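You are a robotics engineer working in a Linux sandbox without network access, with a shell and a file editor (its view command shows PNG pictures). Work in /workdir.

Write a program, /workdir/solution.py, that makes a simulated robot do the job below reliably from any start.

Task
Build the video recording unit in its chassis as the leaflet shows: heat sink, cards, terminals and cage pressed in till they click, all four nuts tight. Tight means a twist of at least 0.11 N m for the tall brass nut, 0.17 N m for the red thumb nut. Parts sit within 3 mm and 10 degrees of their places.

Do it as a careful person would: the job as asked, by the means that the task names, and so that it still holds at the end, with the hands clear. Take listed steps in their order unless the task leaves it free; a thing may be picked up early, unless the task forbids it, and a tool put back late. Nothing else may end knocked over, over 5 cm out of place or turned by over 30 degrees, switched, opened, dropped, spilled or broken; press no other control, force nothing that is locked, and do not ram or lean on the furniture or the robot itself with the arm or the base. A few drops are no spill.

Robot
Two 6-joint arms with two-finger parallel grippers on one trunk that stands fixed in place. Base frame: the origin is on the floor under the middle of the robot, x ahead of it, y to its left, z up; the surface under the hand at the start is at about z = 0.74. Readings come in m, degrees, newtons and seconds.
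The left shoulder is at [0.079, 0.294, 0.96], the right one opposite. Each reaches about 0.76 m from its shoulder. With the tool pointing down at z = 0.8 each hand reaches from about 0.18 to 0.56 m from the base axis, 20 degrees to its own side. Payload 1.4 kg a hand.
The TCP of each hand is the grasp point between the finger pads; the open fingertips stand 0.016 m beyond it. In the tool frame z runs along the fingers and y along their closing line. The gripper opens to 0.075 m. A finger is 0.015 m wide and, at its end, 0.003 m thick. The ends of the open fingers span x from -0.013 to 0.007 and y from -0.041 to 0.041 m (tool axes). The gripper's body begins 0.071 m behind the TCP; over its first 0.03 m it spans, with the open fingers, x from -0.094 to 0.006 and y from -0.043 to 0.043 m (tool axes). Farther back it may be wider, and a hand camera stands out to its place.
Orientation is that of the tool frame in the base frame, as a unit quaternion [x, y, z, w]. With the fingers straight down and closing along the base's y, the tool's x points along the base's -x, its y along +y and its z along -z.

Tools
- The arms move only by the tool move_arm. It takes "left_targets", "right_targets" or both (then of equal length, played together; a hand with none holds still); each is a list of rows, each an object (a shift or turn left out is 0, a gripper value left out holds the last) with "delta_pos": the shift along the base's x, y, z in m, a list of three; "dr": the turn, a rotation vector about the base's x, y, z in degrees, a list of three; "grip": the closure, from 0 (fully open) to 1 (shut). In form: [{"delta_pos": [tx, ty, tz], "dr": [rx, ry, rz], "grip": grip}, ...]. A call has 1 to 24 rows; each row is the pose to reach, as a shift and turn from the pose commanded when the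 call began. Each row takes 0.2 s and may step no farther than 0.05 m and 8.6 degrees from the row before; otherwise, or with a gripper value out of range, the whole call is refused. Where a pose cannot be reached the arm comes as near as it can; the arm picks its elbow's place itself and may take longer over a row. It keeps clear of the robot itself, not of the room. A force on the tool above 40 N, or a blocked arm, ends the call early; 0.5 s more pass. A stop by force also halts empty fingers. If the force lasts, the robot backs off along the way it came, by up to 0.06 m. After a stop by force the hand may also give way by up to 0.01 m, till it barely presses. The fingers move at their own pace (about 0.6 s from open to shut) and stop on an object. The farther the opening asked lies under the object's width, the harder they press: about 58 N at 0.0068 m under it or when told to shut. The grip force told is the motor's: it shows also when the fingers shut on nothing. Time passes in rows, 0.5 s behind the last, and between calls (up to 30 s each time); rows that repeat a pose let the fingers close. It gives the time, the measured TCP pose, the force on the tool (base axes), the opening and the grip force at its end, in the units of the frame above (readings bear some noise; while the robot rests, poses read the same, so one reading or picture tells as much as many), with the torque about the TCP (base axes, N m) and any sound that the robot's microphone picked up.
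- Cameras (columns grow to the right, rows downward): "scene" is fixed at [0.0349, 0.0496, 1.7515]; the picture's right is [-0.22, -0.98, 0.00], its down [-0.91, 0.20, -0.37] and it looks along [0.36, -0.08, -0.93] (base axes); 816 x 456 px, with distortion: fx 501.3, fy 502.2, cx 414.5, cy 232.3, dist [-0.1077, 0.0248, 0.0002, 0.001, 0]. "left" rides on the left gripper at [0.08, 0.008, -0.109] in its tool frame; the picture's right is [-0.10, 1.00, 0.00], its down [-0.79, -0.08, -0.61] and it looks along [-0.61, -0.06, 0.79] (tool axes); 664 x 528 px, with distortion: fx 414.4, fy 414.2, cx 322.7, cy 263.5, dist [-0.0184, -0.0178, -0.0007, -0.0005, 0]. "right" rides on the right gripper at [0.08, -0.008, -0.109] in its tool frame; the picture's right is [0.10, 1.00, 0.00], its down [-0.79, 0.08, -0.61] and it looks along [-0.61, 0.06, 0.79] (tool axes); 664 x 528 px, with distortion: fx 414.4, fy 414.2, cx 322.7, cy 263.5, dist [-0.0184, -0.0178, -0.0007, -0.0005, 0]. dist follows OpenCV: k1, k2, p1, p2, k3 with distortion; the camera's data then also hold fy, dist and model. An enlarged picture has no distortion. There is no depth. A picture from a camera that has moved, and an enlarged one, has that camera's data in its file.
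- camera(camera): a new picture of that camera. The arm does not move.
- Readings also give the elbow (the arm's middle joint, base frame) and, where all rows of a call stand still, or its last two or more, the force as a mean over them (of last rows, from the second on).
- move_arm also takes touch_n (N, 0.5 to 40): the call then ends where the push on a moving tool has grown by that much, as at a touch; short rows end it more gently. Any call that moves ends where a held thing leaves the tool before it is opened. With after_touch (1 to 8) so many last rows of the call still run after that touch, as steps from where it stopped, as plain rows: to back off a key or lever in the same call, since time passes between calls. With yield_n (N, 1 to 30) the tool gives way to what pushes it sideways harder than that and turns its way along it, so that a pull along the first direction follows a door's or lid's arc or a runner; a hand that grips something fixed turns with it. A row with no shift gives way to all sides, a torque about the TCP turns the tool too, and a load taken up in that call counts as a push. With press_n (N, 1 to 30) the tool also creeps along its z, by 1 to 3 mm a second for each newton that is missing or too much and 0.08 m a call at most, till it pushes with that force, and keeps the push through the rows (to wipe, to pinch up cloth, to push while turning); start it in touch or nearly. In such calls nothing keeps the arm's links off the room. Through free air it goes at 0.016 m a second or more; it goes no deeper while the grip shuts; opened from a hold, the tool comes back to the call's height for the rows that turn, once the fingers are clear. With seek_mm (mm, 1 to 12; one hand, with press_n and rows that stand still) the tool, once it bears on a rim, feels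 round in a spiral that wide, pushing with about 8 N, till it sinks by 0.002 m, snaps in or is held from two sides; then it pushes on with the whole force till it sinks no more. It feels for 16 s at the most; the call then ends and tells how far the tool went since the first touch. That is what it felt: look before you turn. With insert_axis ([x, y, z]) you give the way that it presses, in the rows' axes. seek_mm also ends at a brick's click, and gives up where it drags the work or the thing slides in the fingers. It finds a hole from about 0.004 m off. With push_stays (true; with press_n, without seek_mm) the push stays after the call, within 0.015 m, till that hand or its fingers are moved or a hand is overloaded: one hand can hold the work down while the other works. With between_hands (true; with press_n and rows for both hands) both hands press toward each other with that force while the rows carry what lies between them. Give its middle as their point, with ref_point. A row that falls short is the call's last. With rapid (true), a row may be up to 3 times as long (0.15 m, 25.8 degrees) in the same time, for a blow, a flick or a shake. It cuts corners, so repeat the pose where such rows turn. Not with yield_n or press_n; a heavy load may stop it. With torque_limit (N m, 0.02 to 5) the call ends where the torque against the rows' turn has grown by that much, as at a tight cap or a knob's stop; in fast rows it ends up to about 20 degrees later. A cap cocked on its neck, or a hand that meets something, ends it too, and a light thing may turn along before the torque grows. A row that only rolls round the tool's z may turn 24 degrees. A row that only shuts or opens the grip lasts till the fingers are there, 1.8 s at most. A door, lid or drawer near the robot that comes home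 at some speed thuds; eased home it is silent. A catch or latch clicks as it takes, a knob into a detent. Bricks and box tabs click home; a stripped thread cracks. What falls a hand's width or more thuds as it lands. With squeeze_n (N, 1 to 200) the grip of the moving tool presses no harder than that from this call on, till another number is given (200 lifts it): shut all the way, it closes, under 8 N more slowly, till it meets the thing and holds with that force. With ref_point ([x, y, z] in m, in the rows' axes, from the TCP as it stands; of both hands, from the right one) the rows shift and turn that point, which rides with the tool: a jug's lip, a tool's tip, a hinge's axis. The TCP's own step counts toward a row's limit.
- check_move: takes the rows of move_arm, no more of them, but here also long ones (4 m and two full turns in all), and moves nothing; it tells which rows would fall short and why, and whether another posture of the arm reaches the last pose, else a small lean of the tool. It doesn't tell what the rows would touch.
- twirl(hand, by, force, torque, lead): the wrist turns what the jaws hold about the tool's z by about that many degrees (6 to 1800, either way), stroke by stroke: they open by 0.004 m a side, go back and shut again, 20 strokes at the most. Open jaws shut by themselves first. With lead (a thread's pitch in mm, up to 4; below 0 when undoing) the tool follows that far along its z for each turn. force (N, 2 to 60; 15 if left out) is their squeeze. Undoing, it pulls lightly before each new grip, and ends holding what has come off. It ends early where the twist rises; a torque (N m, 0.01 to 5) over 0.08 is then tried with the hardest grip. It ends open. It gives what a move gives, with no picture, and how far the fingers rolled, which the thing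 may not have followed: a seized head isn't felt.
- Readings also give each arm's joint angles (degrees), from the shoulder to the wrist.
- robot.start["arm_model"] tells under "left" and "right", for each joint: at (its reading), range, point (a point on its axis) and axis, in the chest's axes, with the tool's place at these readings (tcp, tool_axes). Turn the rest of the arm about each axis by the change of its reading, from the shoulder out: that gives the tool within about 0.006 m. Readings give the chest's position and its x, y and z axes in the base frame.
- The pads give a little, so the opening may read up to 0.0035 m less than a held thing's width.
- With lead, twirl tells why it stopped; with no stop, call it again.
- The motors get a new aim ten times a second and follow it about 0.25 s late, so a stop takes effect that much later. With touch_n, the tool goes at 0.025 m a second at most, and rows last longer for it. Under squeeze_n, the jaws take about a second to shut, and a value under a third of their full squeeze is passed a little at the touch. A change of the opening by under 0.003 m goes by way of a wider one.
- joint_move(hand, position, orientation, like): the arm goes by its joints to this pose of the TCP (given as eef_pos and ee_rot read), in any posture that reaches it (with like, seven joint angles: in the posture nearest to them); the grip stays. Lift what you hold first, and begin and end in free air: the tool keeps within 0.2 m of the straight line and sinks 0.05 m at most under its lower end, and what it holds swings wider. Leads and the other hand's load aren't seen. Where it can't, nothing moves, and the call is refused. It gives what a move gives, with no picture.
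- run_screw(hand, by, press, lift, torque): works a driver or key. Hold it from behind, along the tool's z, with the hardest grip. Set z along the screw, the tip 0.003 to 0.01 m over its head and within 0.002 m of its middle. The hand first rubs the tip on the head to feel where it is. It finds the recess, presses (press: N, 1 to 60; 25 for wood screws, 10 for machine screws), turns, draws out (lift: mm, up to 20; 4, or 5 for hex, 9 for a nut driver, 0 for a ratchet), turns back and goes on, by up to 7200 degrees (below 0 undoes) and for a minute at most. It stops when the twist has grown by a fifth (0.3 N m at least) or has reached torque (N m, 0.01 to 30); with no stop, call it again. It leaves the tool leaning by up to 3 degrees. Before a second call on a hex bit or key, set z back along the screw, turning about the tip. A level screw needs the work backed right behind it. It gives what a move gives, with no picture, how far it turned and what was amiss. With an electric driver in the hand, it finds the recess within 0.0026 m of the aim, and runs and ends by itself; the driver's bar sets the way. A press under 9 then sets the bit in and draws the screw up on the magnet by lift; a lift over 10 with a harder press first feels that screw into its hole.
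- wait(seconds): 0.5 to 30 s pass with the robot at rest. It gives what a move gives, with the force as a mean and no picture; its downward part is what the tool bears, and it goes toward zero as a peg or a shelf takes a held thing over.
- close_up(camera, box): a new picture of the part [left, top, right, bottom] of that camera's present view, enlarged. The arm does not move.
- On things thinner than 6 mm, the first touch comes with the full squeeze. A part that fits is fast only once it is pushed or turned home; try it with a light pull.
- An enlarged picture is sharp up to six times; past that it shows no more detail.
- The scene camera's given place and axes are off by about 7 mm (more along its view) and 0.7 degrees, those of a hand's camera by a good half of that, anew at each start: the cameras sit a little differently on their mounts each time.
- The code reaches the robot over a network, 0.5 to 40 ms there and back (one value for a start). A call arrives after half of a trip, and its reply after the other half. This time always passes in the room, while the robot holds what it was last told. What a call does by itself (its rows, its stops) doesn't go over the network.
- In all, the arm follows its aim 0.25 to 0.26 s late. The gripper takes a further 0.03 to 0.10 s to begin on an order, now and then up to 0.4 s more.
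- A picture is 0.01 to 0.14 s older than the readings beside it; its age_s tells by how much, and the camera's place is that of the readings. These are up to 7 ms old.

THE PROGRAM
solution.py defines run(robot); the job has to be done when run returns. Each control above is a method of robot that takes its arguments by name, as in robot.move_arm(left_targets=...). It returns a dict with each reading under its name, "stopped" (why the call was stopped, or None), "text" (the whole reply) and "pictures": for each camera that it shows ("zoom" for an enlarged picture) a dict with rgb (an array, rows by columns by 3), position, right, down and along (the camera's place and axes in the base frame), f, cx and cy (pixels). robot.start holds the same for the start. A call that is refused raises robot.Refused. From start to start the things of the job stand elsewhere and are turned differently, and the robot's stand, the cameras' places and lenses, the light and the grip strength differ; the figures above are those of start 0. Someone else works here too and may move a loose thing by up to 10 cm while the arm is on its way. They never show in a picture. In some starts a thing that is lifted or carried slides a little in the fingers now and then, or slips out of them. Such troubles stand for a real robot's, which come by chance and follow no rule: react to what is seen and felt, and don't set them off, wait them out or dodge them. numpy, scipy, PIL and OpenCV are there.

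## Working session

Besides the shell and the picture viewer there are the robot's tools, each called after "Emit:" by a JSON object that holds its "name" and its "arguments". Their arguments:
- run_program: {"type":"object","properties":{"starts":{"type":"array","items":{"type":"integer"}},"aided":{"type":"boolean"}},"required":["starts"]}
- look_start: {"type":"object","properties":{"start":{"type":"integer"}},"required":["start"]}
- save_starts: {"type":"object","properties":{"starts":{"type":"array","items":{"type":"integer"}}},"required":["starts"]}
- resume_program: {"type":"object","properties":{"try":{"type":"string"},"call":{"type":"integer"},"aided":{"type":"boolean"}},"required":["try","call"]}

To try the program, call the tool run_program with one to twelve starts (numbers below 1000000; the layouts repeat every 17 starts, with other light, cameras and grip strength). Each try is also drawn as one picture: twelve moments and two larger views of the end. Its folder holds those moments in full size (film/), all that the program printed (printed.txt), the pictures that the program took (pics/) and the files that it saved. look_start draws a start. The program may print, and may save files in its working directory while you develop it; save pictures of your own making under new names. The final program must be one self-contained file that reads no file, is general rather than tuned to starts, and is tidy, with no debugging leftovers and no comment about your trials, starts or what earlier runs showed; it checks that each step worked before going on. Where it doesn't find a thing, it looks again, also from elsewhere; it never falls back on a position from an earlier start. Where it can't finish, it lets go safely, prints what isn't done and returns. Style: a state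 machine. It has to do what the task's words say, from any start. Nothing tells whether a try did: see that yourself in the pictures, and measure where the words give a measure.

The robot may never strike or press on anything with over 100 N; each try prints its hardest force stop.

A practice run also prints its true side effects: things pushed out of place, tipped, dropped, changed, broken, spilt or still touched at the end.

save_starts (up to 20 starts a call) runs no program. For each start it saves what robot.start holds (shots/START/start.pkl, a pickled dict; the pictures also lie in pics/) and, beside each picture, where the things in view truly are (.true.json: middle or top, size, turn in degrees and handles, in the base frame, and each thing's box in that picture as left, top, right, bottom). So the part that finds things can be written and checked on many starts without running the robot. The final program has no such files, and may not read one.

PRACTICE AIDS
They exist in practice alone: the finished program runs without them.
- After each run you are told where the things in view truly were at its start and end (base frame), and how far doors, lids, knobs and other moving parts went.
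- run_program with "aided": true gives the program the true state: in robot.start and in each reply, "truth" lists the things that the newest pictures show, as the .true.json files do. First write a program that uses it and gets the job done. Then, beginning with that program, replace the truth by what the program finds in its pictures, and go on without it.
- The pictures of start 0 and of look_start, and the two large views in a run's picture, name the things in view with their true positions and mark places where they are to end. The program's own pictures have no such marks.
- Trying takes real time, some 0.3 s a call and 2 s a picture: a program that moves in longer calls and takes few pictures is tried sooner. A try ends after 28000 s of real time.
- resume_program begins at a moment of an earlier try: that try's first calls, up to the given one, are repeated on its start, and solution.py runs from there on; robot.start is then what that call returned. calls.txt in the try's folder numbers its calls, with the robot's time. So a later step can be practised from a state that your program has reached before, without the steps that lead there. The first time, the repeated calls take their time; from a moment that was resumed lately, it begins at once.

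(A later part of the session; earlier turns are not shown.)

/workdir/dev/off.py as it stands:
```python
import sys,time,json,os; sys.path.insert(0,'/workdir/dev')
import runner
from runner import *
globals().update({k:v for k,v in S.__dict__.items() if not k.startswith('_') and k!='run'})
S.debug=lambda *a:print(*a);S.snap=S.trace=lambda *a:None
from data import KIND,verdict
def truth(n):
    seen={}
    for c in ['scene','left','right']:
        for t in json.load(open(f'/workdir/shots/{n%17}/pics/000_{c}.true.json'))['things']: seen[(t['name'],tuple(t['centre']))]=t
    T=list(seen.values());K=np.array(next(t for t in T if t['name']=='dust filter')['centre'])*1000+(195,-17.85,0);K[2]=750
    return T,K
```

```bash
cd /workdir && cat dev/log.sh; cat dev/runner.py | head -120; for s in 5 13 14 6 2 0 10 11 12; do echo "--- $s"; grep -n "TROUBLE\|SLID\|GIVE" runs/026_start$s/debug.txt | cut -c1-130 | head -14; done
```

```text
#!/bin/bash
# log.sh RUN [from] [to] [extra grep -v pattern]
grep -v -e lead -e register -e settle -e search -e sighting -e "  direct" -e slow -e "down: miss" -e "${4:-@@@}" /workdir/runs/$1/debug.txt | awk -v a=${2:-0} -v b=${3:-99999} '$1>=a && $1<=b' | sed -e 's/  */ /g' -e 's/\[ /[/g' -e 's/ \]/]/g' | cut -c1-${W:-230}
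"""Runs the src modules with debugging output, state pickles and resume."""
from dbg import *
import os,time,io,json,traceback
S=load()
from data import KIND
CFG=json.load(open('/workdir/dev/cfg.json'))
class Spy:
    def __init__(s,r): s.r=r;s.start=r.start;s.Refused=r.Refused;s.n=0;s.pics=0;s.t=r.start.get('t',0);s.truth={};s.see(r.start)
    job=None
    def kit(s,j):
        k=S.inv(j.bench.trunk)[:3,3]-(560,-13,750);return np.r_[np.round(k[:2]/50)*50,0]+(560,-12.85,750)
    def see(s,x):
        s.t=x.get('t',s.t)
        if x.get('truth'): s.last_truth=x['truth']
    def __getattr__(s,k):
        def f(**kw):
            s.n+=1;x=getattr(s.r,k)(**kw);s.see(x);s.pics+=k in('camera','close_up')
            odd=[l for l in x['text'].split('\n') if l.strip() and not l.startswith(('left_','right_','chest','t:','left joints allow','right joints allow','stops so far','heard'))]
            if k not in('camera','close_up') and odd: debug('  !!',k,odd[0][:150])
            s.last=x
            if x.get('truth') and k=='close_up' and s.job and s.job.todo and s.job.state.value in('align','lower','inspect','locate','approach','reach_nut'):
                j=s.job;T=[t for t in x['truth'] if KIND.get(t['name'])==j.todo[0].kind];f=[t for t in x['truth'] if t['name']=='dust filter']
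                for t in T[:2]: debug('     true',np.round(1000*np.array(t['centre'])-s.kit(j),1).tolist(),'yaw',t['yaw'],'tilt',t['tilt'],np.round(1000*np.array(t['foot_top_z'])-750).tolist())
            return x
        return f
SPY=None;LOG=None;NS=[0]
def debug(*a):
    print('%4d %6.1f'%(SPY.n,SPY.t),*a,file=LOG,flush=True)
def snap(name,view,items,covers=()):
    NS[0]+=1;os.makedirs('snaps',exist_ok=True)
    im=draw(S,view,items,covers);cv2.putText(im,'%d %s'%(SPY.n,name),(4,24),0,.8,(255,255,255),2)
    Image.fromarray(im).save('snaps/%04d_%03d.jpg'%(SPY.n,NS[0]%1000),quality=82)
    if CFG.get('keep'):
        v=dict(rgb=cv2.imencode('.jpg',view.rgb,[1,97])[1],f=view.f,centre=view.centre,T=view.T,name=name,items=[T for m,T in items],kinds=[next((k for k,x in S.MODELS.items() if x is m),None) for m,T in items])
        pickle.dump(v,open('snaps/%04d_%03d.pkl'%(SPY.n,NS[0]%1000),'wb'))
TRACE=[]
def trace(arm,aims): CFG.get('keep') and TRACE.append(dict(n=SPY.n,side=arm.side,aims=np.array([S.joints(arm.side,T) for T in aims]),q=arm.q,force=arm.force,moment=arm.moment,width=arm.width,told=SPY.last[arm.side+'_joint angles']))
S.debug=debug;S.snap=snap;S.trace=trace
class P(pickle.Pickler):
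    def persistent_id(s,o): return 'robot' if o is SPY else None
def dump(job,path):
    c=None
    if job.bench: c,job.bench.cache=job.bench.cache,{}
    with open(path,'wb') as f: P(f).dump(job)
    if job.bench: job.bench.cache=c
def restore(path,robot=None):
    class U(pickle.Unpickler):
        def persistent_load(s,k): return robot
    return U(open(path,'rb')).load()
def run(robot):
    global SPY,LOG
    SPY=Spy(robot);LOG=open('debug.txt','w');os.makedirs('states',exist_ok=True);S.SPY=SPY
    if SPY.t>0:
        CFG.update(CFG.get('by',{}).get(os.getcwd().split('start')[-1],{}))
        job=restore(CFG['resume'],SPY);SPY.n=int(os.path.basename(CFG['resume']).split('_')[0])
    else: job=S.Job(SPY)
    SPY.job=job
    if CFG.get('hook'): exec(open(CFG['hook']).read(),dict(S.__dict__,S=S,job=job,SPY=SPY,CFG=CFG))
    n=0
    skipped=[]
    while job.state is not S.State.DONE:
        if job.state.value in('next_step','plan','locate','reach_nut','search','recover','give_up'): dump(job,'states/%04d_%s.pkl'%(SPY.n,job.state.value))
        if CFG.get('until') and eval(CFG['until'],dict(S.__dict__,job=job,n=n,t=SPY.t)): break
        t0=time.process_time();st=job.state
        try: job.step()
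        except Exception:
            debug('CRASH',traceback.format_exc());print(traceback.format_exc()[-400:])
            job.state=S.State.DONE if st in(S.State.GIVE_UP,S.State.FINISH) or not job.bench else S.State.GIVE_UP
        n+=1
        if st is S.State.GIVE_UP and job.state is S.State.FINISH and not job.arm.load and CFG.get('go_on',1):
            job.now.thing and setattr(job.now.thing,'seated',True);skipped.append(job.todo.pop(0).kind);job.state=S.State.NEXT_STEP
        if time.process_time()-t0>6: debug('  slow',st.value,'%.1f'%(time.process_time()-t0))
    print('skipped',skipped,'left',[x.kind for x in job.todo]);debug('skipped',skipped,'left',[x.kind for x in job.todo])
    pickle.dump(TRACE,open('trace.pkl','wb'));dump(job,'end.pkl');debug('end',job.state.value,'pics',SPY.pics,'cpu %.0f'%time.process_time())
    print('calls',SPY.n,'t',SPY.t,'pics',SPY.pics)
--- 5
201: 268  389.2   held 0.83/0.91 e5/7 from anchor [-0.5  0.1 -2.1 -0.1 -1.5  0. ] SLID
228: 289  434.7 GIVE UP heat sink
504: 610  870.8   held 0.68/0.75 e46/56 from anchor [ 1.7 -0.4 -2.5  0.9  1.4 -0. ] SLID
523: 625  886.9   held 0.61/0.72 e38/48 from anchor [-1.9  0.2  3.2 -1.  -1.4  0.4] SLID
525: 625  886.9 TROUBLE in lower: the disk does not go in
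--- 13
281: 325  497.7 TROUBLE in search: the arm was stopped on its way
705: 727 1139.9 GIVE UP power card
784: 811 1241.7   held 0.00/0.96 e-0/3 from anchor [ 0.1  0.   0.2 -0.  -1.6  0. ] SLID
818: 843 1300.2 TROUBLE in approach: the arm was stopped on its way
834: 855 1326.8 TROUBLE in locate: the arm was stopped on its way
1005:1000 1518.5 GIVE UP fan
1112:1112 1684.1 TROUBLE in lower: the disk does not go in
1297:1318 1986.0 TROUBLE in grip: the fingers did not close on the red nut
1759:1786 2621.0 GIVE UP red nut
--- 14
78:  84  114.9 TROUBLE in lower: the board does not go in
103: 109  140.0 TROUBLE in lower: the board does not go in
169: 193  251.2 TROUBLE in reach_nut: the fingers did not get round the part
246: 315  418.6   held 0.82/0.93 e6/7 from anchor [-0.4 -0.  -1.6 -0.1 -1.9 -0. ] SLID
322: 415  545.9 TROUBLE in press: the power card does not click
348: 453  582.8 TROUBLE in press: the power card does not click
374: 491  618.7 TROUBLE in press: the power card does not click
399: 513  645.7 TROUBLE in lower: the power card does not go in
416: 529  662.7 TROUBLE in lower: the power card does not go in
617: 759  983.0   held 0.75/0.84 e37/45 from anchor [-4.9 -0.2  8.5 -0.  -1.6  0. ] SLID
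--- 6
219: 288  421.3   held 0.58/0.93 e96/237 from anchor [-0.5 -0.1 -1.3 -0.6 -9.7  0.1] SLID
393: 471  684.8 GIVE UP terminal
453: 545  769.0   held 0.70/0.87 e32/38 from anchor [-4.   0.1 -1.  -0.5 -5.6 -0.2] SLID
455: 545  769.0 TROUBLE in lower: the filter does not go in
588: 687  931.8 TROUBLE in carry: the arm was stopped on its way
616: 717  971.8   held 0.56/0.75 e67/115 from anchor [ 4.   0.   4.  -0.   0.1  0. ] SLID
715: 861 1194.9 GIVE UP red nut
--- 2
53:  61   92.4   held 0.47/0.61 e52/99 from anchor [ 5.2 -0.1 -2.4 -0.3  0.7  0. ] SLID
60:  66  102.3   held 0.33/0.43 e9/26 from anchor [ 6.1 -0.   1.1 -0.9  7.9  2.4] SLID
79:  83  121.9   held 0.58/0.73 e51/81 from anchor [3.5 0.1 7.6 0.2 4.3 0.9] SLID
84:  90  129.0   held 0.00/0.50 e-0/24 from anchor [  0.3   0.1 -16.7   0.1 -15.9  -0.5] SLID
95:  99  138.3   held 0.27/0.62 e-12/98 from anchor [-6.6 -0.6  5.5  0.5  4.  -0.1] SLID
97:  99  138.3 TROUBLE in lower: the board does not go in
111: 117  161.2 TROUBLE in lower: the arm was stopped
130: 139  183.8   held 0.33/0.71 e8/76 from anchor [ 2.  -0.2  2.3 -0.6  7.7 -1.5] SLID
138: 144  191.0 TROUBLE in lower: the board does not go in
143: 146  194.2 GIVE UP board
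195: 221  295.7 TROUBLE in locate: no place to look from
202: 226  310.6 TROUBLE in locate: no place to look from
208: 229  320.9 TROUBLE in locate: no place to look from
214: 231  330.2 TROUBLE in locate: no place to look from
--- 0
--- 10
186: 237  335.7   held 0.60/0.93 e107/231 from anchor [ 0.5  0.1 -0.8  0.4 -5.8 -0.3] SLID
--- 11
391: 472  684.0   held 0.69/0.76 e15/27 from anchor [ 1.1 -0.4 -1.3 -0.9 13.1  1.5] SLID
446: 529  747.2 TROUBLE in lower: the filter does not go in
467: 548  766.1 TROUBLE in lower: the filter does not go in
544: 631  857.1   held 0.67/0.77 e45/56 from anchor [ 0.1  0.   0.8  0.4  0.2 -0.4] SLID
--- 12
484: 603  825.4   held 0.61/0.79 e36/50 from anchor [-1.6 -0.1  4.4 -0.8 -1.5  0.7] SLID
```

```bash
cd /workdir && W=170 dev/log.sh 026_start5 595 660; echo ------; W=170 dev/log.sh 026_start13 1085 1135
```

```text
 595 853.8 true [-1.0, -44.2, 44.0] yaw -89.0 tilt 0 [9.0, 79.0]
 595 853.8 true [-160.0, -222.2, 35.0] yaw -90.0 tilt 0 [0.0, 70.0]
 595 853.8 seen 0.78 c0.87 s0.94 moved 0.4 0.4
 599 859.6 at grip: miss [0.6 -0.1 0.4] 0.2 force [-0.3 -0.9 -0.9]
 600 860.6 closed: width 14.7 of 15.0 squeeze 54.2 miss [0.6 0.2 -0.3]
 605 866.1 true [-1.0, -44.2, 44.0] yaw -89.0 tilt 0 [9.0, 79.0]
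 605 866.1 true [-6.0, -82.2, 65.0] yaw -90.0 tilt 1 [29.0, 100.0]
 605 866.1 held 0.66/0.73 e43/24 from anchor [0.6 -0.1 0.7 0.5 -0.6 0.4] 
 610 870.8 true [-1.0, -44.2, 44.0] yaw -89.0 tilt 0 [9.0, 79.0]
 610 870.8 true [-2.0, -77.2, 68.0] yaw -89.0 tilt 1 [33.0, 103.0]
 610 870.8 held 0.68/0.75 e46/56 from anchor [1.7 -0.4 -2.5 0.9 1.4 -0.] SLID
 614 874.1 true [-1.0, -44.2, 44.0] yaw -89.0 tilt 0 [9.0, 79.0]
 614 874.1 true [0.0, -76.2, 67.0] yaw -89.0 tilt 2 [31.0, 104.0]
 614 874.1 held 0.66/0.67 e46/47 from anchor [1.6 -0.4 -1.5 -0.4 0.4 -0.3] 
 616 878.1 lowered to 13.3: [-1.2 -1. 19.3 -0.5 0.1 -0.1] 
 618 879.9 push 2: off [-1.2 -1.1 5.5] turn [-0.5 -0.1 -0.1] F [3.1 0.5 3.6] w 14.7 
 620 879.9 true [-1.0, -44.2, 44.0] yaw -89.0 tilt 0 [9.0, 79.0]
 620 879.9 true [3.0, -76.2, 61.0] yaw -90.0 tilt 3 [23.0, 98.0]
 620 879.9 held 0.62/0.62 e41/41 from anchor [1.2 -0.4 0.5 -1.8 0.9 -0.2] 
 620 879.9 seen at [-0.4 0.6 17.6 0.8 0.1 0.2]
 622 886.2 wiggle: off [4.2 0.5 -0.4] turn [-0.2 -0.7 0.] 
 623 886.9 push 2: off [4.2 0.6 3.7] turn [-0.2 -0.7 0.] F [2.5 0.2 3.2] w 14.7 
 625 886.9 true [-1.0, -44.2, 44.0] yaw -89.0 tilt 0 [9.0, 79.0]
 625 886.9 true [8.0, -76.2, 60.0] yaw -90.0 tilt 4 [22.0, 99.0]
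 625 886.9 held 0.61/0.72 e38/48 from anchor [-1.9 0.2 3.2 -1. -1.4 0.4] SLID
 625 886.9 seen at [11.2 -0.4 15.7 -0.8 -3.1 -0.9]
 625 886.9 TROUBLE in lower: the disk does not go in
 631 893.4 true [-1.0, -44.2, 44.0] yaw -89.0 tilt 0 [9.0, 79.0]
 631 893.4 true [-8.0, -76.2, 66.0] yaw -89.0 tilt 0 [31.0, 101.0]
 631 893.4 held 0.62/0.75 e41/25 from anchor [1.7 0. -1.5 1.3 0.5 -0.2] 
 636 897.6 true [-1.0, -44.2, 44.0] yaw -89.0 tilt 0 [9.0, 79.0]
 636 897.6 true [1.0, -76.2, 72.0] yaw -89.0 tilt 2 [36.0, 109.0]
 636 897.6 held 0.70/0.70 e48/48 from anchor [-0. -0. 0. 0.6 -0.1 -0.1] 
 637 900.9 lowered to 13.3: [1.2 0.1 15.6 0. 0. 0.1] 
 640 904.7 push 2: off [-1.7 -0.3 -0.1] turn [-0.1 0.2 -0.] F [1.9 0.1 1.4] w 14.7 
 642 904.7 true [-1.0, -44.2, 44.0] yaw -89.0 tilt 0 [9.0, 79.0]
 642 904.7 true [-1.0, -76.2, 45.0] yaw -89.0 tilt 1 [9.0, 80.0]
 642 904.7 held 0.81/0.82 e55/54 from anchor [0.1 -0. 1. -0.1 -1. -0.] 
 642 904.7 seen at [1.3 0. -0.7 0.7 -0.8 -0.1]
 648 910.2 true [-1.0, -44.2, 44.0] yaw -89.0 tilt 0 [9.0, 79.0]
 648 910.2 true [-1.0, -76.2, 44.0] yaw -90.0 tilt 0 [9.0, 79.0]
 648 910.2 seated 0.84 c0.90 s0.78 n233 off [0. -0.1 -0.8 -0.1 0.1 -0.1]
 648 910.2 == lid [0. 0. 20.]
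 648 910.2 plan 10.0 right w28 lean 27>27 onto seat [8. -226. 41.] > [0. 0. 20.]
 651 915.7 true [8.0, -225.2, 41.0] yaw -90.0 tilt 0 [0.0, 83.0]
 651 915.7 seen 0.91 c0.86 s0.71 moved 0.5 0.5
 654 922.2 at grip: miss [-0.2 0.2 -0.1] 0.1 force [0.9 -1.6 1.1]
 655 923.1 closed: width 27.6 of 28.0 squeeze 53.8 miss [-0.1 0.5 -0.3]
------
1085 1645.1 true [-160.0, -157.2, 35.0] yaw -90.0 tilt 0 [0.0, 70.0]
1085 1645.1 true [-160.0, -222.2, 35.0] yaw -90.0 tilt 0 [0.0, 70.0]
1085 1645.1 seen 0.78 c0.88 s0.95 moved 0.9 0.6
1087 1652.1 at grip: miss [0.8 0.3 0.7] 0.4 force [-0.3 -0.9 0.8]
1088 1653.1 closed: width 14.8 of 15.0 squeeze 50.3 miss [0.8 0.4 1.1]
1093 1658.7 true [-1.0, -43.2, 135.0] yaw -90.0 tilt 4 [97.0, 173.0]
1093 1658.7 true [-160.0, -222.2, 35.0] yaw -90.0 tilt 0 [0.0, 70.0]
1093 1658.7 held 0.76/0.78 e54/55 from anchor [-1.5 -0.1 1.4 0. -0.7 0.7] 
1100 1666.2 true [-2.0, -42.2, 76.0] yaw -90.0 tilt 1 [40.0, 111.0]
1100 1666.2 true [-160.0, -222.2, 35.0] yaw -90.0 tilt 0 [0.0, 70.0]
1100 1666.2 held 0.73/0.77 e51/56 from anchor [-0.9 -0.5 0.1 -0.2 0.1 0.3] 
1102 1671.3 lowered to 13.3: [-4.2 -1.3 17.5 -0. 0.2 0.2] 
1104 1673.0 push 2: off [-3.9 -1.8 3.6] turn [-0.1 0.3 0.2] F [-1.3 -1.7 2.3] w 14.8 
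1106 1673.0 true [-4.0, -45.2, 63.0] yaw -90.0 tilt 0 [27.0, 98.0]
1106 1673.0 true [-160.0, -222.2, 35.0] yaw -90.0 tilt 0 [0.0, 70.0]
1106 1673.0 held 0.74/0.75 e49/49 from anchor [-1.4 -0.1 1.2 0.1 -0.7 0.6] 
1106 1673.0 seen at [-2.1 -1.3 16.5 -0.3 -0.4 -0.]
1107 1680.4 wiggle: off [-7.2 -1.8 -2.] turn [0. 1.3 0.] 
1110 1684.1 push 2: off [-7.1 -0.5 13.9] turn [0.4 0.9 0.2] F [0.1 0. 6.7] w 14.8 
1112 1684.1 true [-10.0, -44.2, 61.0] yaw -89.0 tilt 3 [24.0, 98.0]
1112 1684.1 true [-160.0, -222.2, 35.0] yaw -90.0 tilt 0 [0.0, 70.0]
1112 1684.1 held 0.67/0.69 e43/45 from anchor [-1.7 -0.2 1. 0. 0.5 0.4] 
1112 1684.1 seen at [-8.5 -0.4 14.6 0.5 1.9 0.3]
1112 1684.1 TROUBLE in lower: the disk does not go in
1120 1696.0 true [0.0, -43.2, 140.0] yaw -89.0 tilt 3 [102.0, 177.0]
1120 1696.0 true [-160.0, -222.2, 35.0] yaw -90.0 tilt 0 [0.0, 70.0]
1120 1696.0 held 0.79/0.81 e56/59 from anchor [-1.7 -0.1 1.2 0.2 0.6 0.4] 
1125 1702.2 true [-5.0, -44.2, 69.0] yaw -90.0 tilt 1 [33.0, 105.0]
1125 1702.2 true [-160.0, -222.2, 35.0] yaw -90.0 tilt 0 [0.0, 70.0]
1125 1702.2 held 0.70/0.70 e48/46 from anchor [-1.5 -0.2 0.7 0.1 0.9 0.3] 
1126 1707.4 lowered to 13.3: [1.2 -0.7 11. -0.1 -0. 0.] 
1129 1710.9 push 2: off [-0.6 -0.8 -2.1] turn [-0.2 -0. 0.] F [2.1 2.3 1.] w 14.8 
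1131 1710.9 true [0.0, -44.2, 44.0] yaw -89.0 tilt 0 [9.0, 80.0]
1131 1710.9 true [-160.0, -222.2, 35.0] yaw -90.0 tilt 0 [0.0, 70.0]
1131 1710.9 held 0.77/0.77 e49/50 from anchor [-1.7 -0.3 0.2 -0.1 -0.5 0.6] 
1131 1710.9 seen at [3.3 -0.2 -0.9 0.1 -1.6 -0.2]
```

```bash
cd /workdir && W=170 dev/log.sh 026_start14 175 200; echo ------; W=170 dev/log.sh 026_start6 670 720;  echo ------; W=170 dev/log.sh 026_start13 315 327; echo; W=170 dev/log.sh 026_start13 838 856
```

```text
 178 227.2 true [30.0, -5.1, 27.0] yaw 10.0 tilt 0 [16.0, 38.0]
 178 227.2 seated 0.88 c0.18 s1.00 n144 off [-0.5 0.2 3.2 0.5 -0.7 -0.]
 178 227.2 stroke left 41.25 lean 48
 184 241.5 true [30.0, -5.1, 27.0] yaw 10.0 tilt 0 [16.0, 38.0]
 193 251.2 at grip: miss [1.1 -0.1 3.8] 0.3 force [0.9 -0.5 -0.8]
 193 251.2 TROUBLE in reach_nut: the fingers did not get round the part
 197 253.6 true [30.0, -5.1, 27.0] yaw 10.0 tilt 0 [16.0, 38.0]
 197 253.6 seated 0.82 c0.60 s0.85 n213 off [-0.3 -0.2 3.6 0.2 0.1 -0.]
 197 253.6 stroke left 45.0 lean 48
 199 253.6 true [30.0, -5.1, 27.0] yaw 10.0 tilt 0 [16.0, 38.0]
------
 675 912.7 true [-1.0, -43.2, 44.0] yaw -90.0 tilt 0 [9.0, 79.0]
 675 912.7 true [-1.0, -76.2, 44.0] yaw -90.0 tilt 0 [9.0, 79.0]
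 675 912.7 seated 0.80 c0.90 s0.81 n267 off [0.2 -0.4 -0.5 -0.1 -0. -0.2]
 675 912.7 == lid [0. 0. 20.]
 675 912.7 plan 2.9 right w28 lean 36>36 onto seat [8. -224. 41.] > [0. 0. 20.]
 678 918.4 true [8.0, -225.2, 41.0] yaw -90.0 tilt 0 [0.0, 83.0]
 678 918.4 seen 0.82 c0.88 s0.38 moved 2.1 0.1
 681 923.9 at grip: miss [-0.6 -0.3 1.1] 0.2 force [0.4 -0.6 0.2]
 682 924.8 closed: width 27.8 of 28.0 squeeze 52.0 miss [0.5 -0.2 1.9]
 686 930.8 !! move_arm stopped in row 8 (right hand): the held thing left the tool; the commanded pose is now the measured one
 687 931.8 TROUBLE in carry: the arm was stopped on its way
 695 943.4 rummage lid at [-20. -90. 40.]: 0.86 c0.85 s0.60
 698 946.4 true [7.0, -230.2, 41.0] yaw -90.0 tilt 0 [0.0, 83.0]
 701 952.1 true [7.0, -230.2, 41.0] yaw -90.0 tilt 0 [0.0, 83.0]
 701 952.1 located 0.68 c0.87 s1.00 at [9.9 -230.2 -3.2] up [0.07 -0.01 1.]
 701 952.1 plan 3.6 right w28 lean 33>33 onto seat [7. -230. 38.] > [0. 0. 20.]
 705 957.4 true [7.0, -230.2, 41.0] yaw -90.0 tilt 0 [0.0, 83.0]
 705 957.4 seen 0.86 c0.89 s0.44 moved 1.8 3.8
 709 962.4 at grip: miss [-0.5 0.4 -1.1] 0.2 force [-1.7 0.1 -0.3]
 710 963.3 closed: width 27.7 of 28.0 squeeze 52.1 miss [-0.3 0.3 -1.2]
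 717 971.8 true [3.0, -6.2, 140.0] yaw -90.0 tilt 1 [96.0, 184.0]
 717 971.8 held 0.56/0.75 e67/115 from anchor [4. 0. 4. -0. 0.1 0.] SLID
------
 324 496.7 !! move_arm left hand out of reach, approached as far as the arm can: row 14 (row 14: the arm would meet the robot's body; short by 0.009 m and 3.0 degrees)

 838 1289.5 true [-280.0, -109.2, 10.0] yaw 109.0 tilt 0 [-10.0, 30.0]
 841 1293.1 true [-280.0, -109.2, 10.0] yaw 109.0 tilt 0 [-10.0, 30.0]
 841 1293.1 located 0.71 c0.85 s1.00 at [-281. -108. -10.2] up [-0.02 0.02 1.]
 841 1293.1 plan 8.3 right w40 lean 4>3 onto ground [-281. -108. 10.] > [-233. -97. -0.]
 842 1299.2 !! move_arm right hand out of reach, approached as far as the arm can: row 10 (row 10: the arm would meet the robot's body; short by 0.014 m and 8.0 degrees)
 843 1300.2 TROUBLE in approach: the arm was stopped on its way
 845 1302.2 plan 9.9 right w40 lean 7>6 onto ground [-281. -108. 10.] > [-176. -17. -0.]
 848 1306.4 true [-280.0, -109.2, 10.0] yaw 109.0 tilt 0 [-10.0, 30.0]
 848 1306.4 seen 0.01 c0.89 s1.00 moved 0.3 0.3
 854 1325.8 !! move_arm right hand out of reach, approached as far as the arm can: row 15 (row 15: the arm would meet the robot's body; short by 0.006 m and 10.0 degrees)
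 855 1326.8 TROUBLE in locate: the arm was stopped on its way
```

```bash
cd /workdir && W=150 dev/log.sh 026_start14 392 455 "   true" | grep -v "^.* true" | head -50; echo; for s in 0 4 5 6 7 10 11 12 13 1; do grep -h "push [0-9]*:.*snap" runs/026_start$s/debug.txt | sed -e 's/  */ /g' | awk '{printf "%s ", $0; print ""}' | sed -e 's/.*push/push/' -e 's/turn.*//' | tr '\n' ';'; echo; done; grep -h -A8 "wiggle" runs/026_start*/debug.txt | grep -c "TROUBLE"; grep -h "wiggle" runs/026_start*/debug.txt | wc -l; grep -h "lowered to" runs/026_start*/debug.txt | wc -l
```

```text
 395 528.7 push 2: off [-1.1 -1.9 0.1] turn [-0.4 -0.2 -0.2] F [0.4 0. 2.3] w 41.2 
 397 528.7 held 0.78/0.78 e54/54 from anchor [0.7 -0. 1. -0.4 0.5 -0.1] 
 397 528.7 seen at [-1.7 -2.5 -0. -1.6 -0.2 -0.1]
 399 531.7 push 6: off [-2.1 -0.2 -2.] turn [0.1 0.2 -0.2] F [3.2 -0.3 5.5] w 41.2 
 401 533.4 push 9: off [-2.7 0.2 -3.6] turn [0.2 0.3 -0.1] F [2.4 -0.6 8.3] w 41.2 
 403 535.2 push 12: off [-4.4 0.9 -5.] turn [0.3 0.7 -0.2] F [-0.5 0. 11.1] w 41.2 
 405 537.1 push 15: off [-6.8 -2.3 -5.9] turn [0.2 0.9 -0.4] F [-0.8 0.8 14.] w 41.2 
 407 538.8 push 18: off [-7.9 -4.5 -6.6] turn [0.1 1. -0.7] F [0.4 3.3 15.] w 41.2 
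 409 540.7 push 21: off [-9.5 -8.9 -6.7] turn [-0.6 0.9 -1.2] F [1.2 5.3 15.1] w 41.2 
 411 542.4 push 24: off [-14.4 -20.4 -5.6] turn [-1.7 0.9 -2.7] F [2.2 6.8 15.4] w 41.2 
 413 544.1 push 27: off [-15.3 -22.7 -4.7] turn [-2.1 0.9 -2.9] F [1.9 11.3 15.9] w 41.2 
 415 545.9 push 30: off [-16.2 -24.2 -5.3] turn [-2.2 1. -2.9] F [3. 12.6 18.4] w 41.2 
 415 545.9 TROUBLE in press: the power card does not click
 423 552.9 held 0.81/0.81 e95/95 from anchor [0.1 -0. 0.7 -0.3 2.6 0.1] 
 429 558.9 held 0.81/0.81 e96/96 from anchor [0.1 -0. 0.8 -0.3 2.4 0.1] 
 431 563.2 lowered to 1.0: [0.1 -5.1 5.5 -0.3 -0.2 -0.3] 
 433 564.9 push 2: off [-2.9 -0.8 -1.4] turn [0.5 0.8 -0.] F [-3.1 0.2 1.6] w 41.2 
 435 564.9 held 0.75/0.75 e51/51 from anchor [0.6 -0. 1. -0.3 0.6 -0.] 
 435 564.9 seen at [-3.2 -1.1 0.3 -1.8 0.7 0.]
 437 568.9 push 6: off [-3.4 -1.2 -1.5] turn [0.4 0.7 -0.1] F [0.8 -1.1 4.8] w 41.2 
 439 570.7 push 9: off [-3.7 -0.3 -3.1] turn [0.8 0.7 -0.1] F [2.5 -1.2 7.9] w 41.2 
 441 572.4 push 12: off [-5. -0.1 -4.7] turn [0.8 0.7 -0.1] F [1.2 -1.7 10.1] w 41.2 
 443 574.1 push 15: off [-6.9 -2.3 -5.7] turn [0.8 1. -0.4] F [1.8 0.9 13.4] w 41.2 
 445 575.9 push 18: off [-8. -4.6 -6.2] turn [0.4 0.9 -0.6] F [3.4 1.7 14.5] w 41.2 
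 447 577.6 push 21: off [-10.8 -9.9 -6.4] turn [-0.1 0.8 -1.3] F [1.4 5. 15.4] w 41.2 
 449 579.3 push 24: off [-14.9 -20.5 -5.4] turn [-1.3 0.8 -2.4] F [1.1 7.7 14.8] w 41.2 
 451 581.0 push 27: off [-14.9 -23. -4.6] turn [-1.8 0.8 -2.8] F [2.7 11.4 15.6] w 41.2 
 453 582.8 push 30: off [-15.9 -24.3 -5.2] turn [-1.9 1. -2.9] F [3.5 13.2 18.1] w 41.2 
 453 582.8 TROUBLE in press: the power card does not click

push 2: off [ 0.4 0.4 -0.2] ;push 15: off [-0.9 1.7 -5.4] ;push 18: off [-4. -1.9 -3.2] ;push 2: off [-1.1 0.2 -1.3] ;push 6: off [-1.6 -0.6 -1. ] ;push 9: off [-1.6 0.6 -1.8] ;
push 6: off [ 0.7 0.4 -1.7] ;
push 15: off [-3. -0. -4.8] ;push 15: off [-4. -0.9 -2.2] ;push 6: off [ 1.7 -0.1 -1.7] ;push 6: off [-0.3 -0. -1.6] ;push 6: off [-0. 0.1 -1.3] ;
push 2: off [ 0.2 -0.3 -0.5] ;push 15: off [-2.7 0.1 -5.5] ;push 18: off [-2.8 -1.4 -4.1] ;push 2: off [-0.3 -0.5 -0.8] ;push 2: off [ 0. -0.1 -0.4] ;
push 2: off [ 0.1 -0. -0.6] ;push 15: off [-2.3 1. -5.2] ;push 18: off [-3.4 -0. -7.1] ;push 2: off [-1.1 0.7 -1.9] ;push 6: off [-1.3 -0.8 -2.1] ;push 6: off [ 0.2 0.4 -1.5] ;
push 2: off [ 0.8 -0.1 0.5] ;push 15: off [-2.8 0.6 -3.6] ;push 18: off [-3.7 -2.5 -2.8] ;push 2: off [-0.9 -1.2 -0.7] ;push 6: off [-1.2 0.4 -1.9] ;push 6: off [-0.4 -1.1 -1.8] ;
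push 2: off [0.5 1. 1.2] ;push 15: off [-1.7 0.2 -3.8] ;push 18: off [-3.2 -2.3 -1.7] ;push 2: off [-0.4 -0. -0. ] ;push 6: off [-1.3 -0.3 -0.3] ;push 6: off [ 0.1 -0. -1.3] ;
push 2: off [ 0.3 0.4 -0.3] ;push 15: off [-2.6 0.4 -3.3] ;push 15: off [-1.1 -0.6 -2.4] ;push 2: off [-0.3 -0.3 -1.2] ;push 2: off [-1.5 -0.8 -0.2] ;push 6: off [-0.5 0.5 -0.8] ;
push 2: off [ 1.2 -0. -0.2] ;push 15: off [-1. -1.7 -1.6] ;push 6: off [-0.7 -0.3 -1.5] ;push 6: off [-0. 0.6 -1.5] ;push 6: off [-1.2 -0.5 0.8] ;
push 2: off [-0.5 -0.2 -0.5] ;push 15: off [-2.8 0.2 -5.5] ;push 15: off [-2.9 0.7 -5. ] ;push 2: off [-1.1 -1.5 -1.1] ;push 6: off [-0.1 -0. -1.9] ;push 6: off [-0.1 0.5 -1.4] ;
14
69
407
```

```bash
cd /workdir && ls -t dev tmp | head -70 | tr '\n' ' '; echo; cat dev/pt.py; cat dev/pic.py; cat tmp/h7.py; cat dev/ed.py
```

```text
tmp: q7.py a.png q6.py q5.py b.png q4.py q3.py q2.py q1.py patch26.py h7.py src_bak2 l4.py l3.py l2.py l1.py p0.txt p1.txt src_bak1 v5.py v4.py trunk.pkl h9.py v3.py k_plan_old.py v2.py lidp.pkl v1.py h8.py u2.py h6.py u1.py h5.py t32.py h4.py h3.py t31.py h2.py h1.py o2.txt o1.txt oA oB t30.py t29.py t28.py t27.py s2.pkl t26.py t25.py t24.py t23.py t22.py t21.py fake fake2.py t20.py t19.py resB.pkl resA.pkl colours.pkl white.pkl t15.py t16.py t18.py t17.py t14.py t13.py t12.py 
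"""Offline planner test: pt.py 0,1,2 [kinds] [v]"""
import sys; sys.path.insert(0,'/workdir/dev')
from off import *
def bench_of(n):
    f=f'runs/012_start{n}/end.pkl'
    if not os.path.exists(f): f=sorted(glob.glob(f'runs/019_start{n}/states/*next_step.pkl'))[0]
    job=restore(f);b=job.bench;T,K=truth(n)
    for a in job.arms.values(): a.wary=0
    for t in list(b.things):
        if t.kind!='red nut' and t.kind not in KEPT_IN.values() and min([verdict(S,t.kind,t.T,x,K)[0] for x in T if KIND.get(x['name'])==t.kind],default=0)>25: b.things.remove(t)
    if n==3: b.things.append(Thing('red nut',pose((-281,-148,-10)),None))
    if n==13: b.things.append(Thing('red nut',pose((-272,-200,-10)),None))
    return job,b,K
def upto(n,k):
    job,b,K=bench_of(n)
    for seat in LEAFLET[:k]:
        if b.loose(seat.kind): th=b.loose(seat.kind)[0];th.T=pose(seat.place);th.seated=True
    return job,b
PR=dict(left=0,right=0,regrasp=6,direct=0,delay=1)
if __name__=='__main__':
    only=sys.argv[2].split(',') if len(sys.argv)>2 and sys.argv[2] else None;V=len(sys.argv)>3
    S.debug=lambda *a:out.append(' '.join(map(str,a)).replace('np.float64','').replace('  ','')) if V else None
    for n in map(int,sys.argv[1].split(',')):
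        job,b,K=bench_of(n);rng=np.random.default_rng(0);t0=time.time();line=[]
        for i,seat in enumerate(LEAFLET):
            kind=seat.kind
            if not b.loose(kind): line.append(kind[:4]+'?');continue
            th=b.loose(kind)[0];out=[];worst=0
            for k in range(6 if not only or str(i) in only else 0):
                c,m=plan(b,job.arms,th,seat,dict(PR,delay=1+4*k),rng);worst=max(worst,c)
                if m is None: out.append('FAIL at %s up %s'%(th.middle.round(),th.T[2,:3]));break
                A,E=m.start@m.pick,m.end@m.grip
                out.append('%.0f%s w%d %d>%d%s'%(c,m.side[0]+('~%d'%angle(m.end[:3,2],Z) if m.onto=='seat' and kind not in ROUND and angle(m.end[:3,2],Z)%90>1 else ''),m.width,angle(A[:3,2],-Z),angle(E[:3,2],-Z),'' if m.onto=='seat' else ' '+m.onto[:4]))
                if m.onto=='seat': break
                th.T=m.rest
            th.T=pose(seat.place);th.seated=True
            if out and (worst>float(os.environ.get('OVER',9)) or only): line.append(f'{i}'+kind[:4]+'['+'; '.join(out)+']')
        print('==',n,(K-(560,-13,750)).round()[:2],*line,'%.0fs'%(time.time()-t0),flush=True)
"""Program pictures with calibrated world poses."""
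import sys;sys.path.insert(0,'/workdir/dev')
from runner import *
import functools
S.debug=lambda *a:None;S.snap=lambda *a:None;S.trace=lambda *a:None
@functools.lru_cache(4)
def state(f): return restore(f)
def job_at(run,n,after=True):
    F=sorted(glob.glob(f'/workdir/runs/{run}/states/*.pkl'));N=[int(os.path.basename(f)[:4]) for f in F]
    return state(next((f for f,k in zip(F,N) if k>=n),F[-1]) if after else [f for f,k in zip(F,N) if k<=n][-1])
@functools.cache
def index(run):
    F=sorted((f for f in glob.glob(f'/workdir/runs/{run}/pics/*.json') if not os.path.basename(f).startswith('000')),key=lambda f:int(os.path.basename(f).split('_')[0]))
    N=[int(l.split()[0]) for l in open(f'/workdir/runs/{run}/calls.txt') if l.split()[-1] in('camera','close_up')]
    assert len(F)==len(N),(len(F),len(N))
    return dict(zip(N,F))
def view_of(run,n):
    I=index(run);f=I[n];p=json.load(open(f));p['rgb']=np.array(Image.open(f[:-4]+'png').convert('RGB'))
    v=S.View(p);j=job_at(run,n);side=[s for s in [g.split('_')[-1][:-5] for k,g in I.items() if k<=n] if s!='zoom'][-1]
    a=j.arms[side];a.read=v.told@S.inv(a.told_mount);a.q=S.joints(side,a.read);a.local=S.HERE;v.T=a.T@a.mount
    return v,a,j
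# only a few strokes per nut
import os
old=S.Job.turn_nut
def turn_nut(self):
    s=old(self);now=self.now
    if now.strokes<2: return s
    now.thing.T=pose(self.seat.place+3.5*Z);now.stroke=None
    part_fingers(self.bench,self.arm,now.thing);withdraw(self.bench,self.arm)
    now.thing.seated=True;self.todo.pop(0)
    return State.NEXT_STEP
if os.getcwd().split('start')[-1] not in CFG.get('full',[]): S.Job.turn_nut=turn_nut
def sub(f,a,b,n=1):
    s=open('/workdir/src/'+f).read();assert s.count(a)>=1,(f,a);open('/workdir/src/'+f,'w').write(s.replace(a,b) if n==0 else s.replace(a,b,n))
def cut(f,a,b,new):
    s=open('/workdir/src/'+f).read();i=s.index(a);j=s.index(b,i) if b else len(s);open('/workdir/src/'+f,'w').write(s[:i]+new+s[j:])
```

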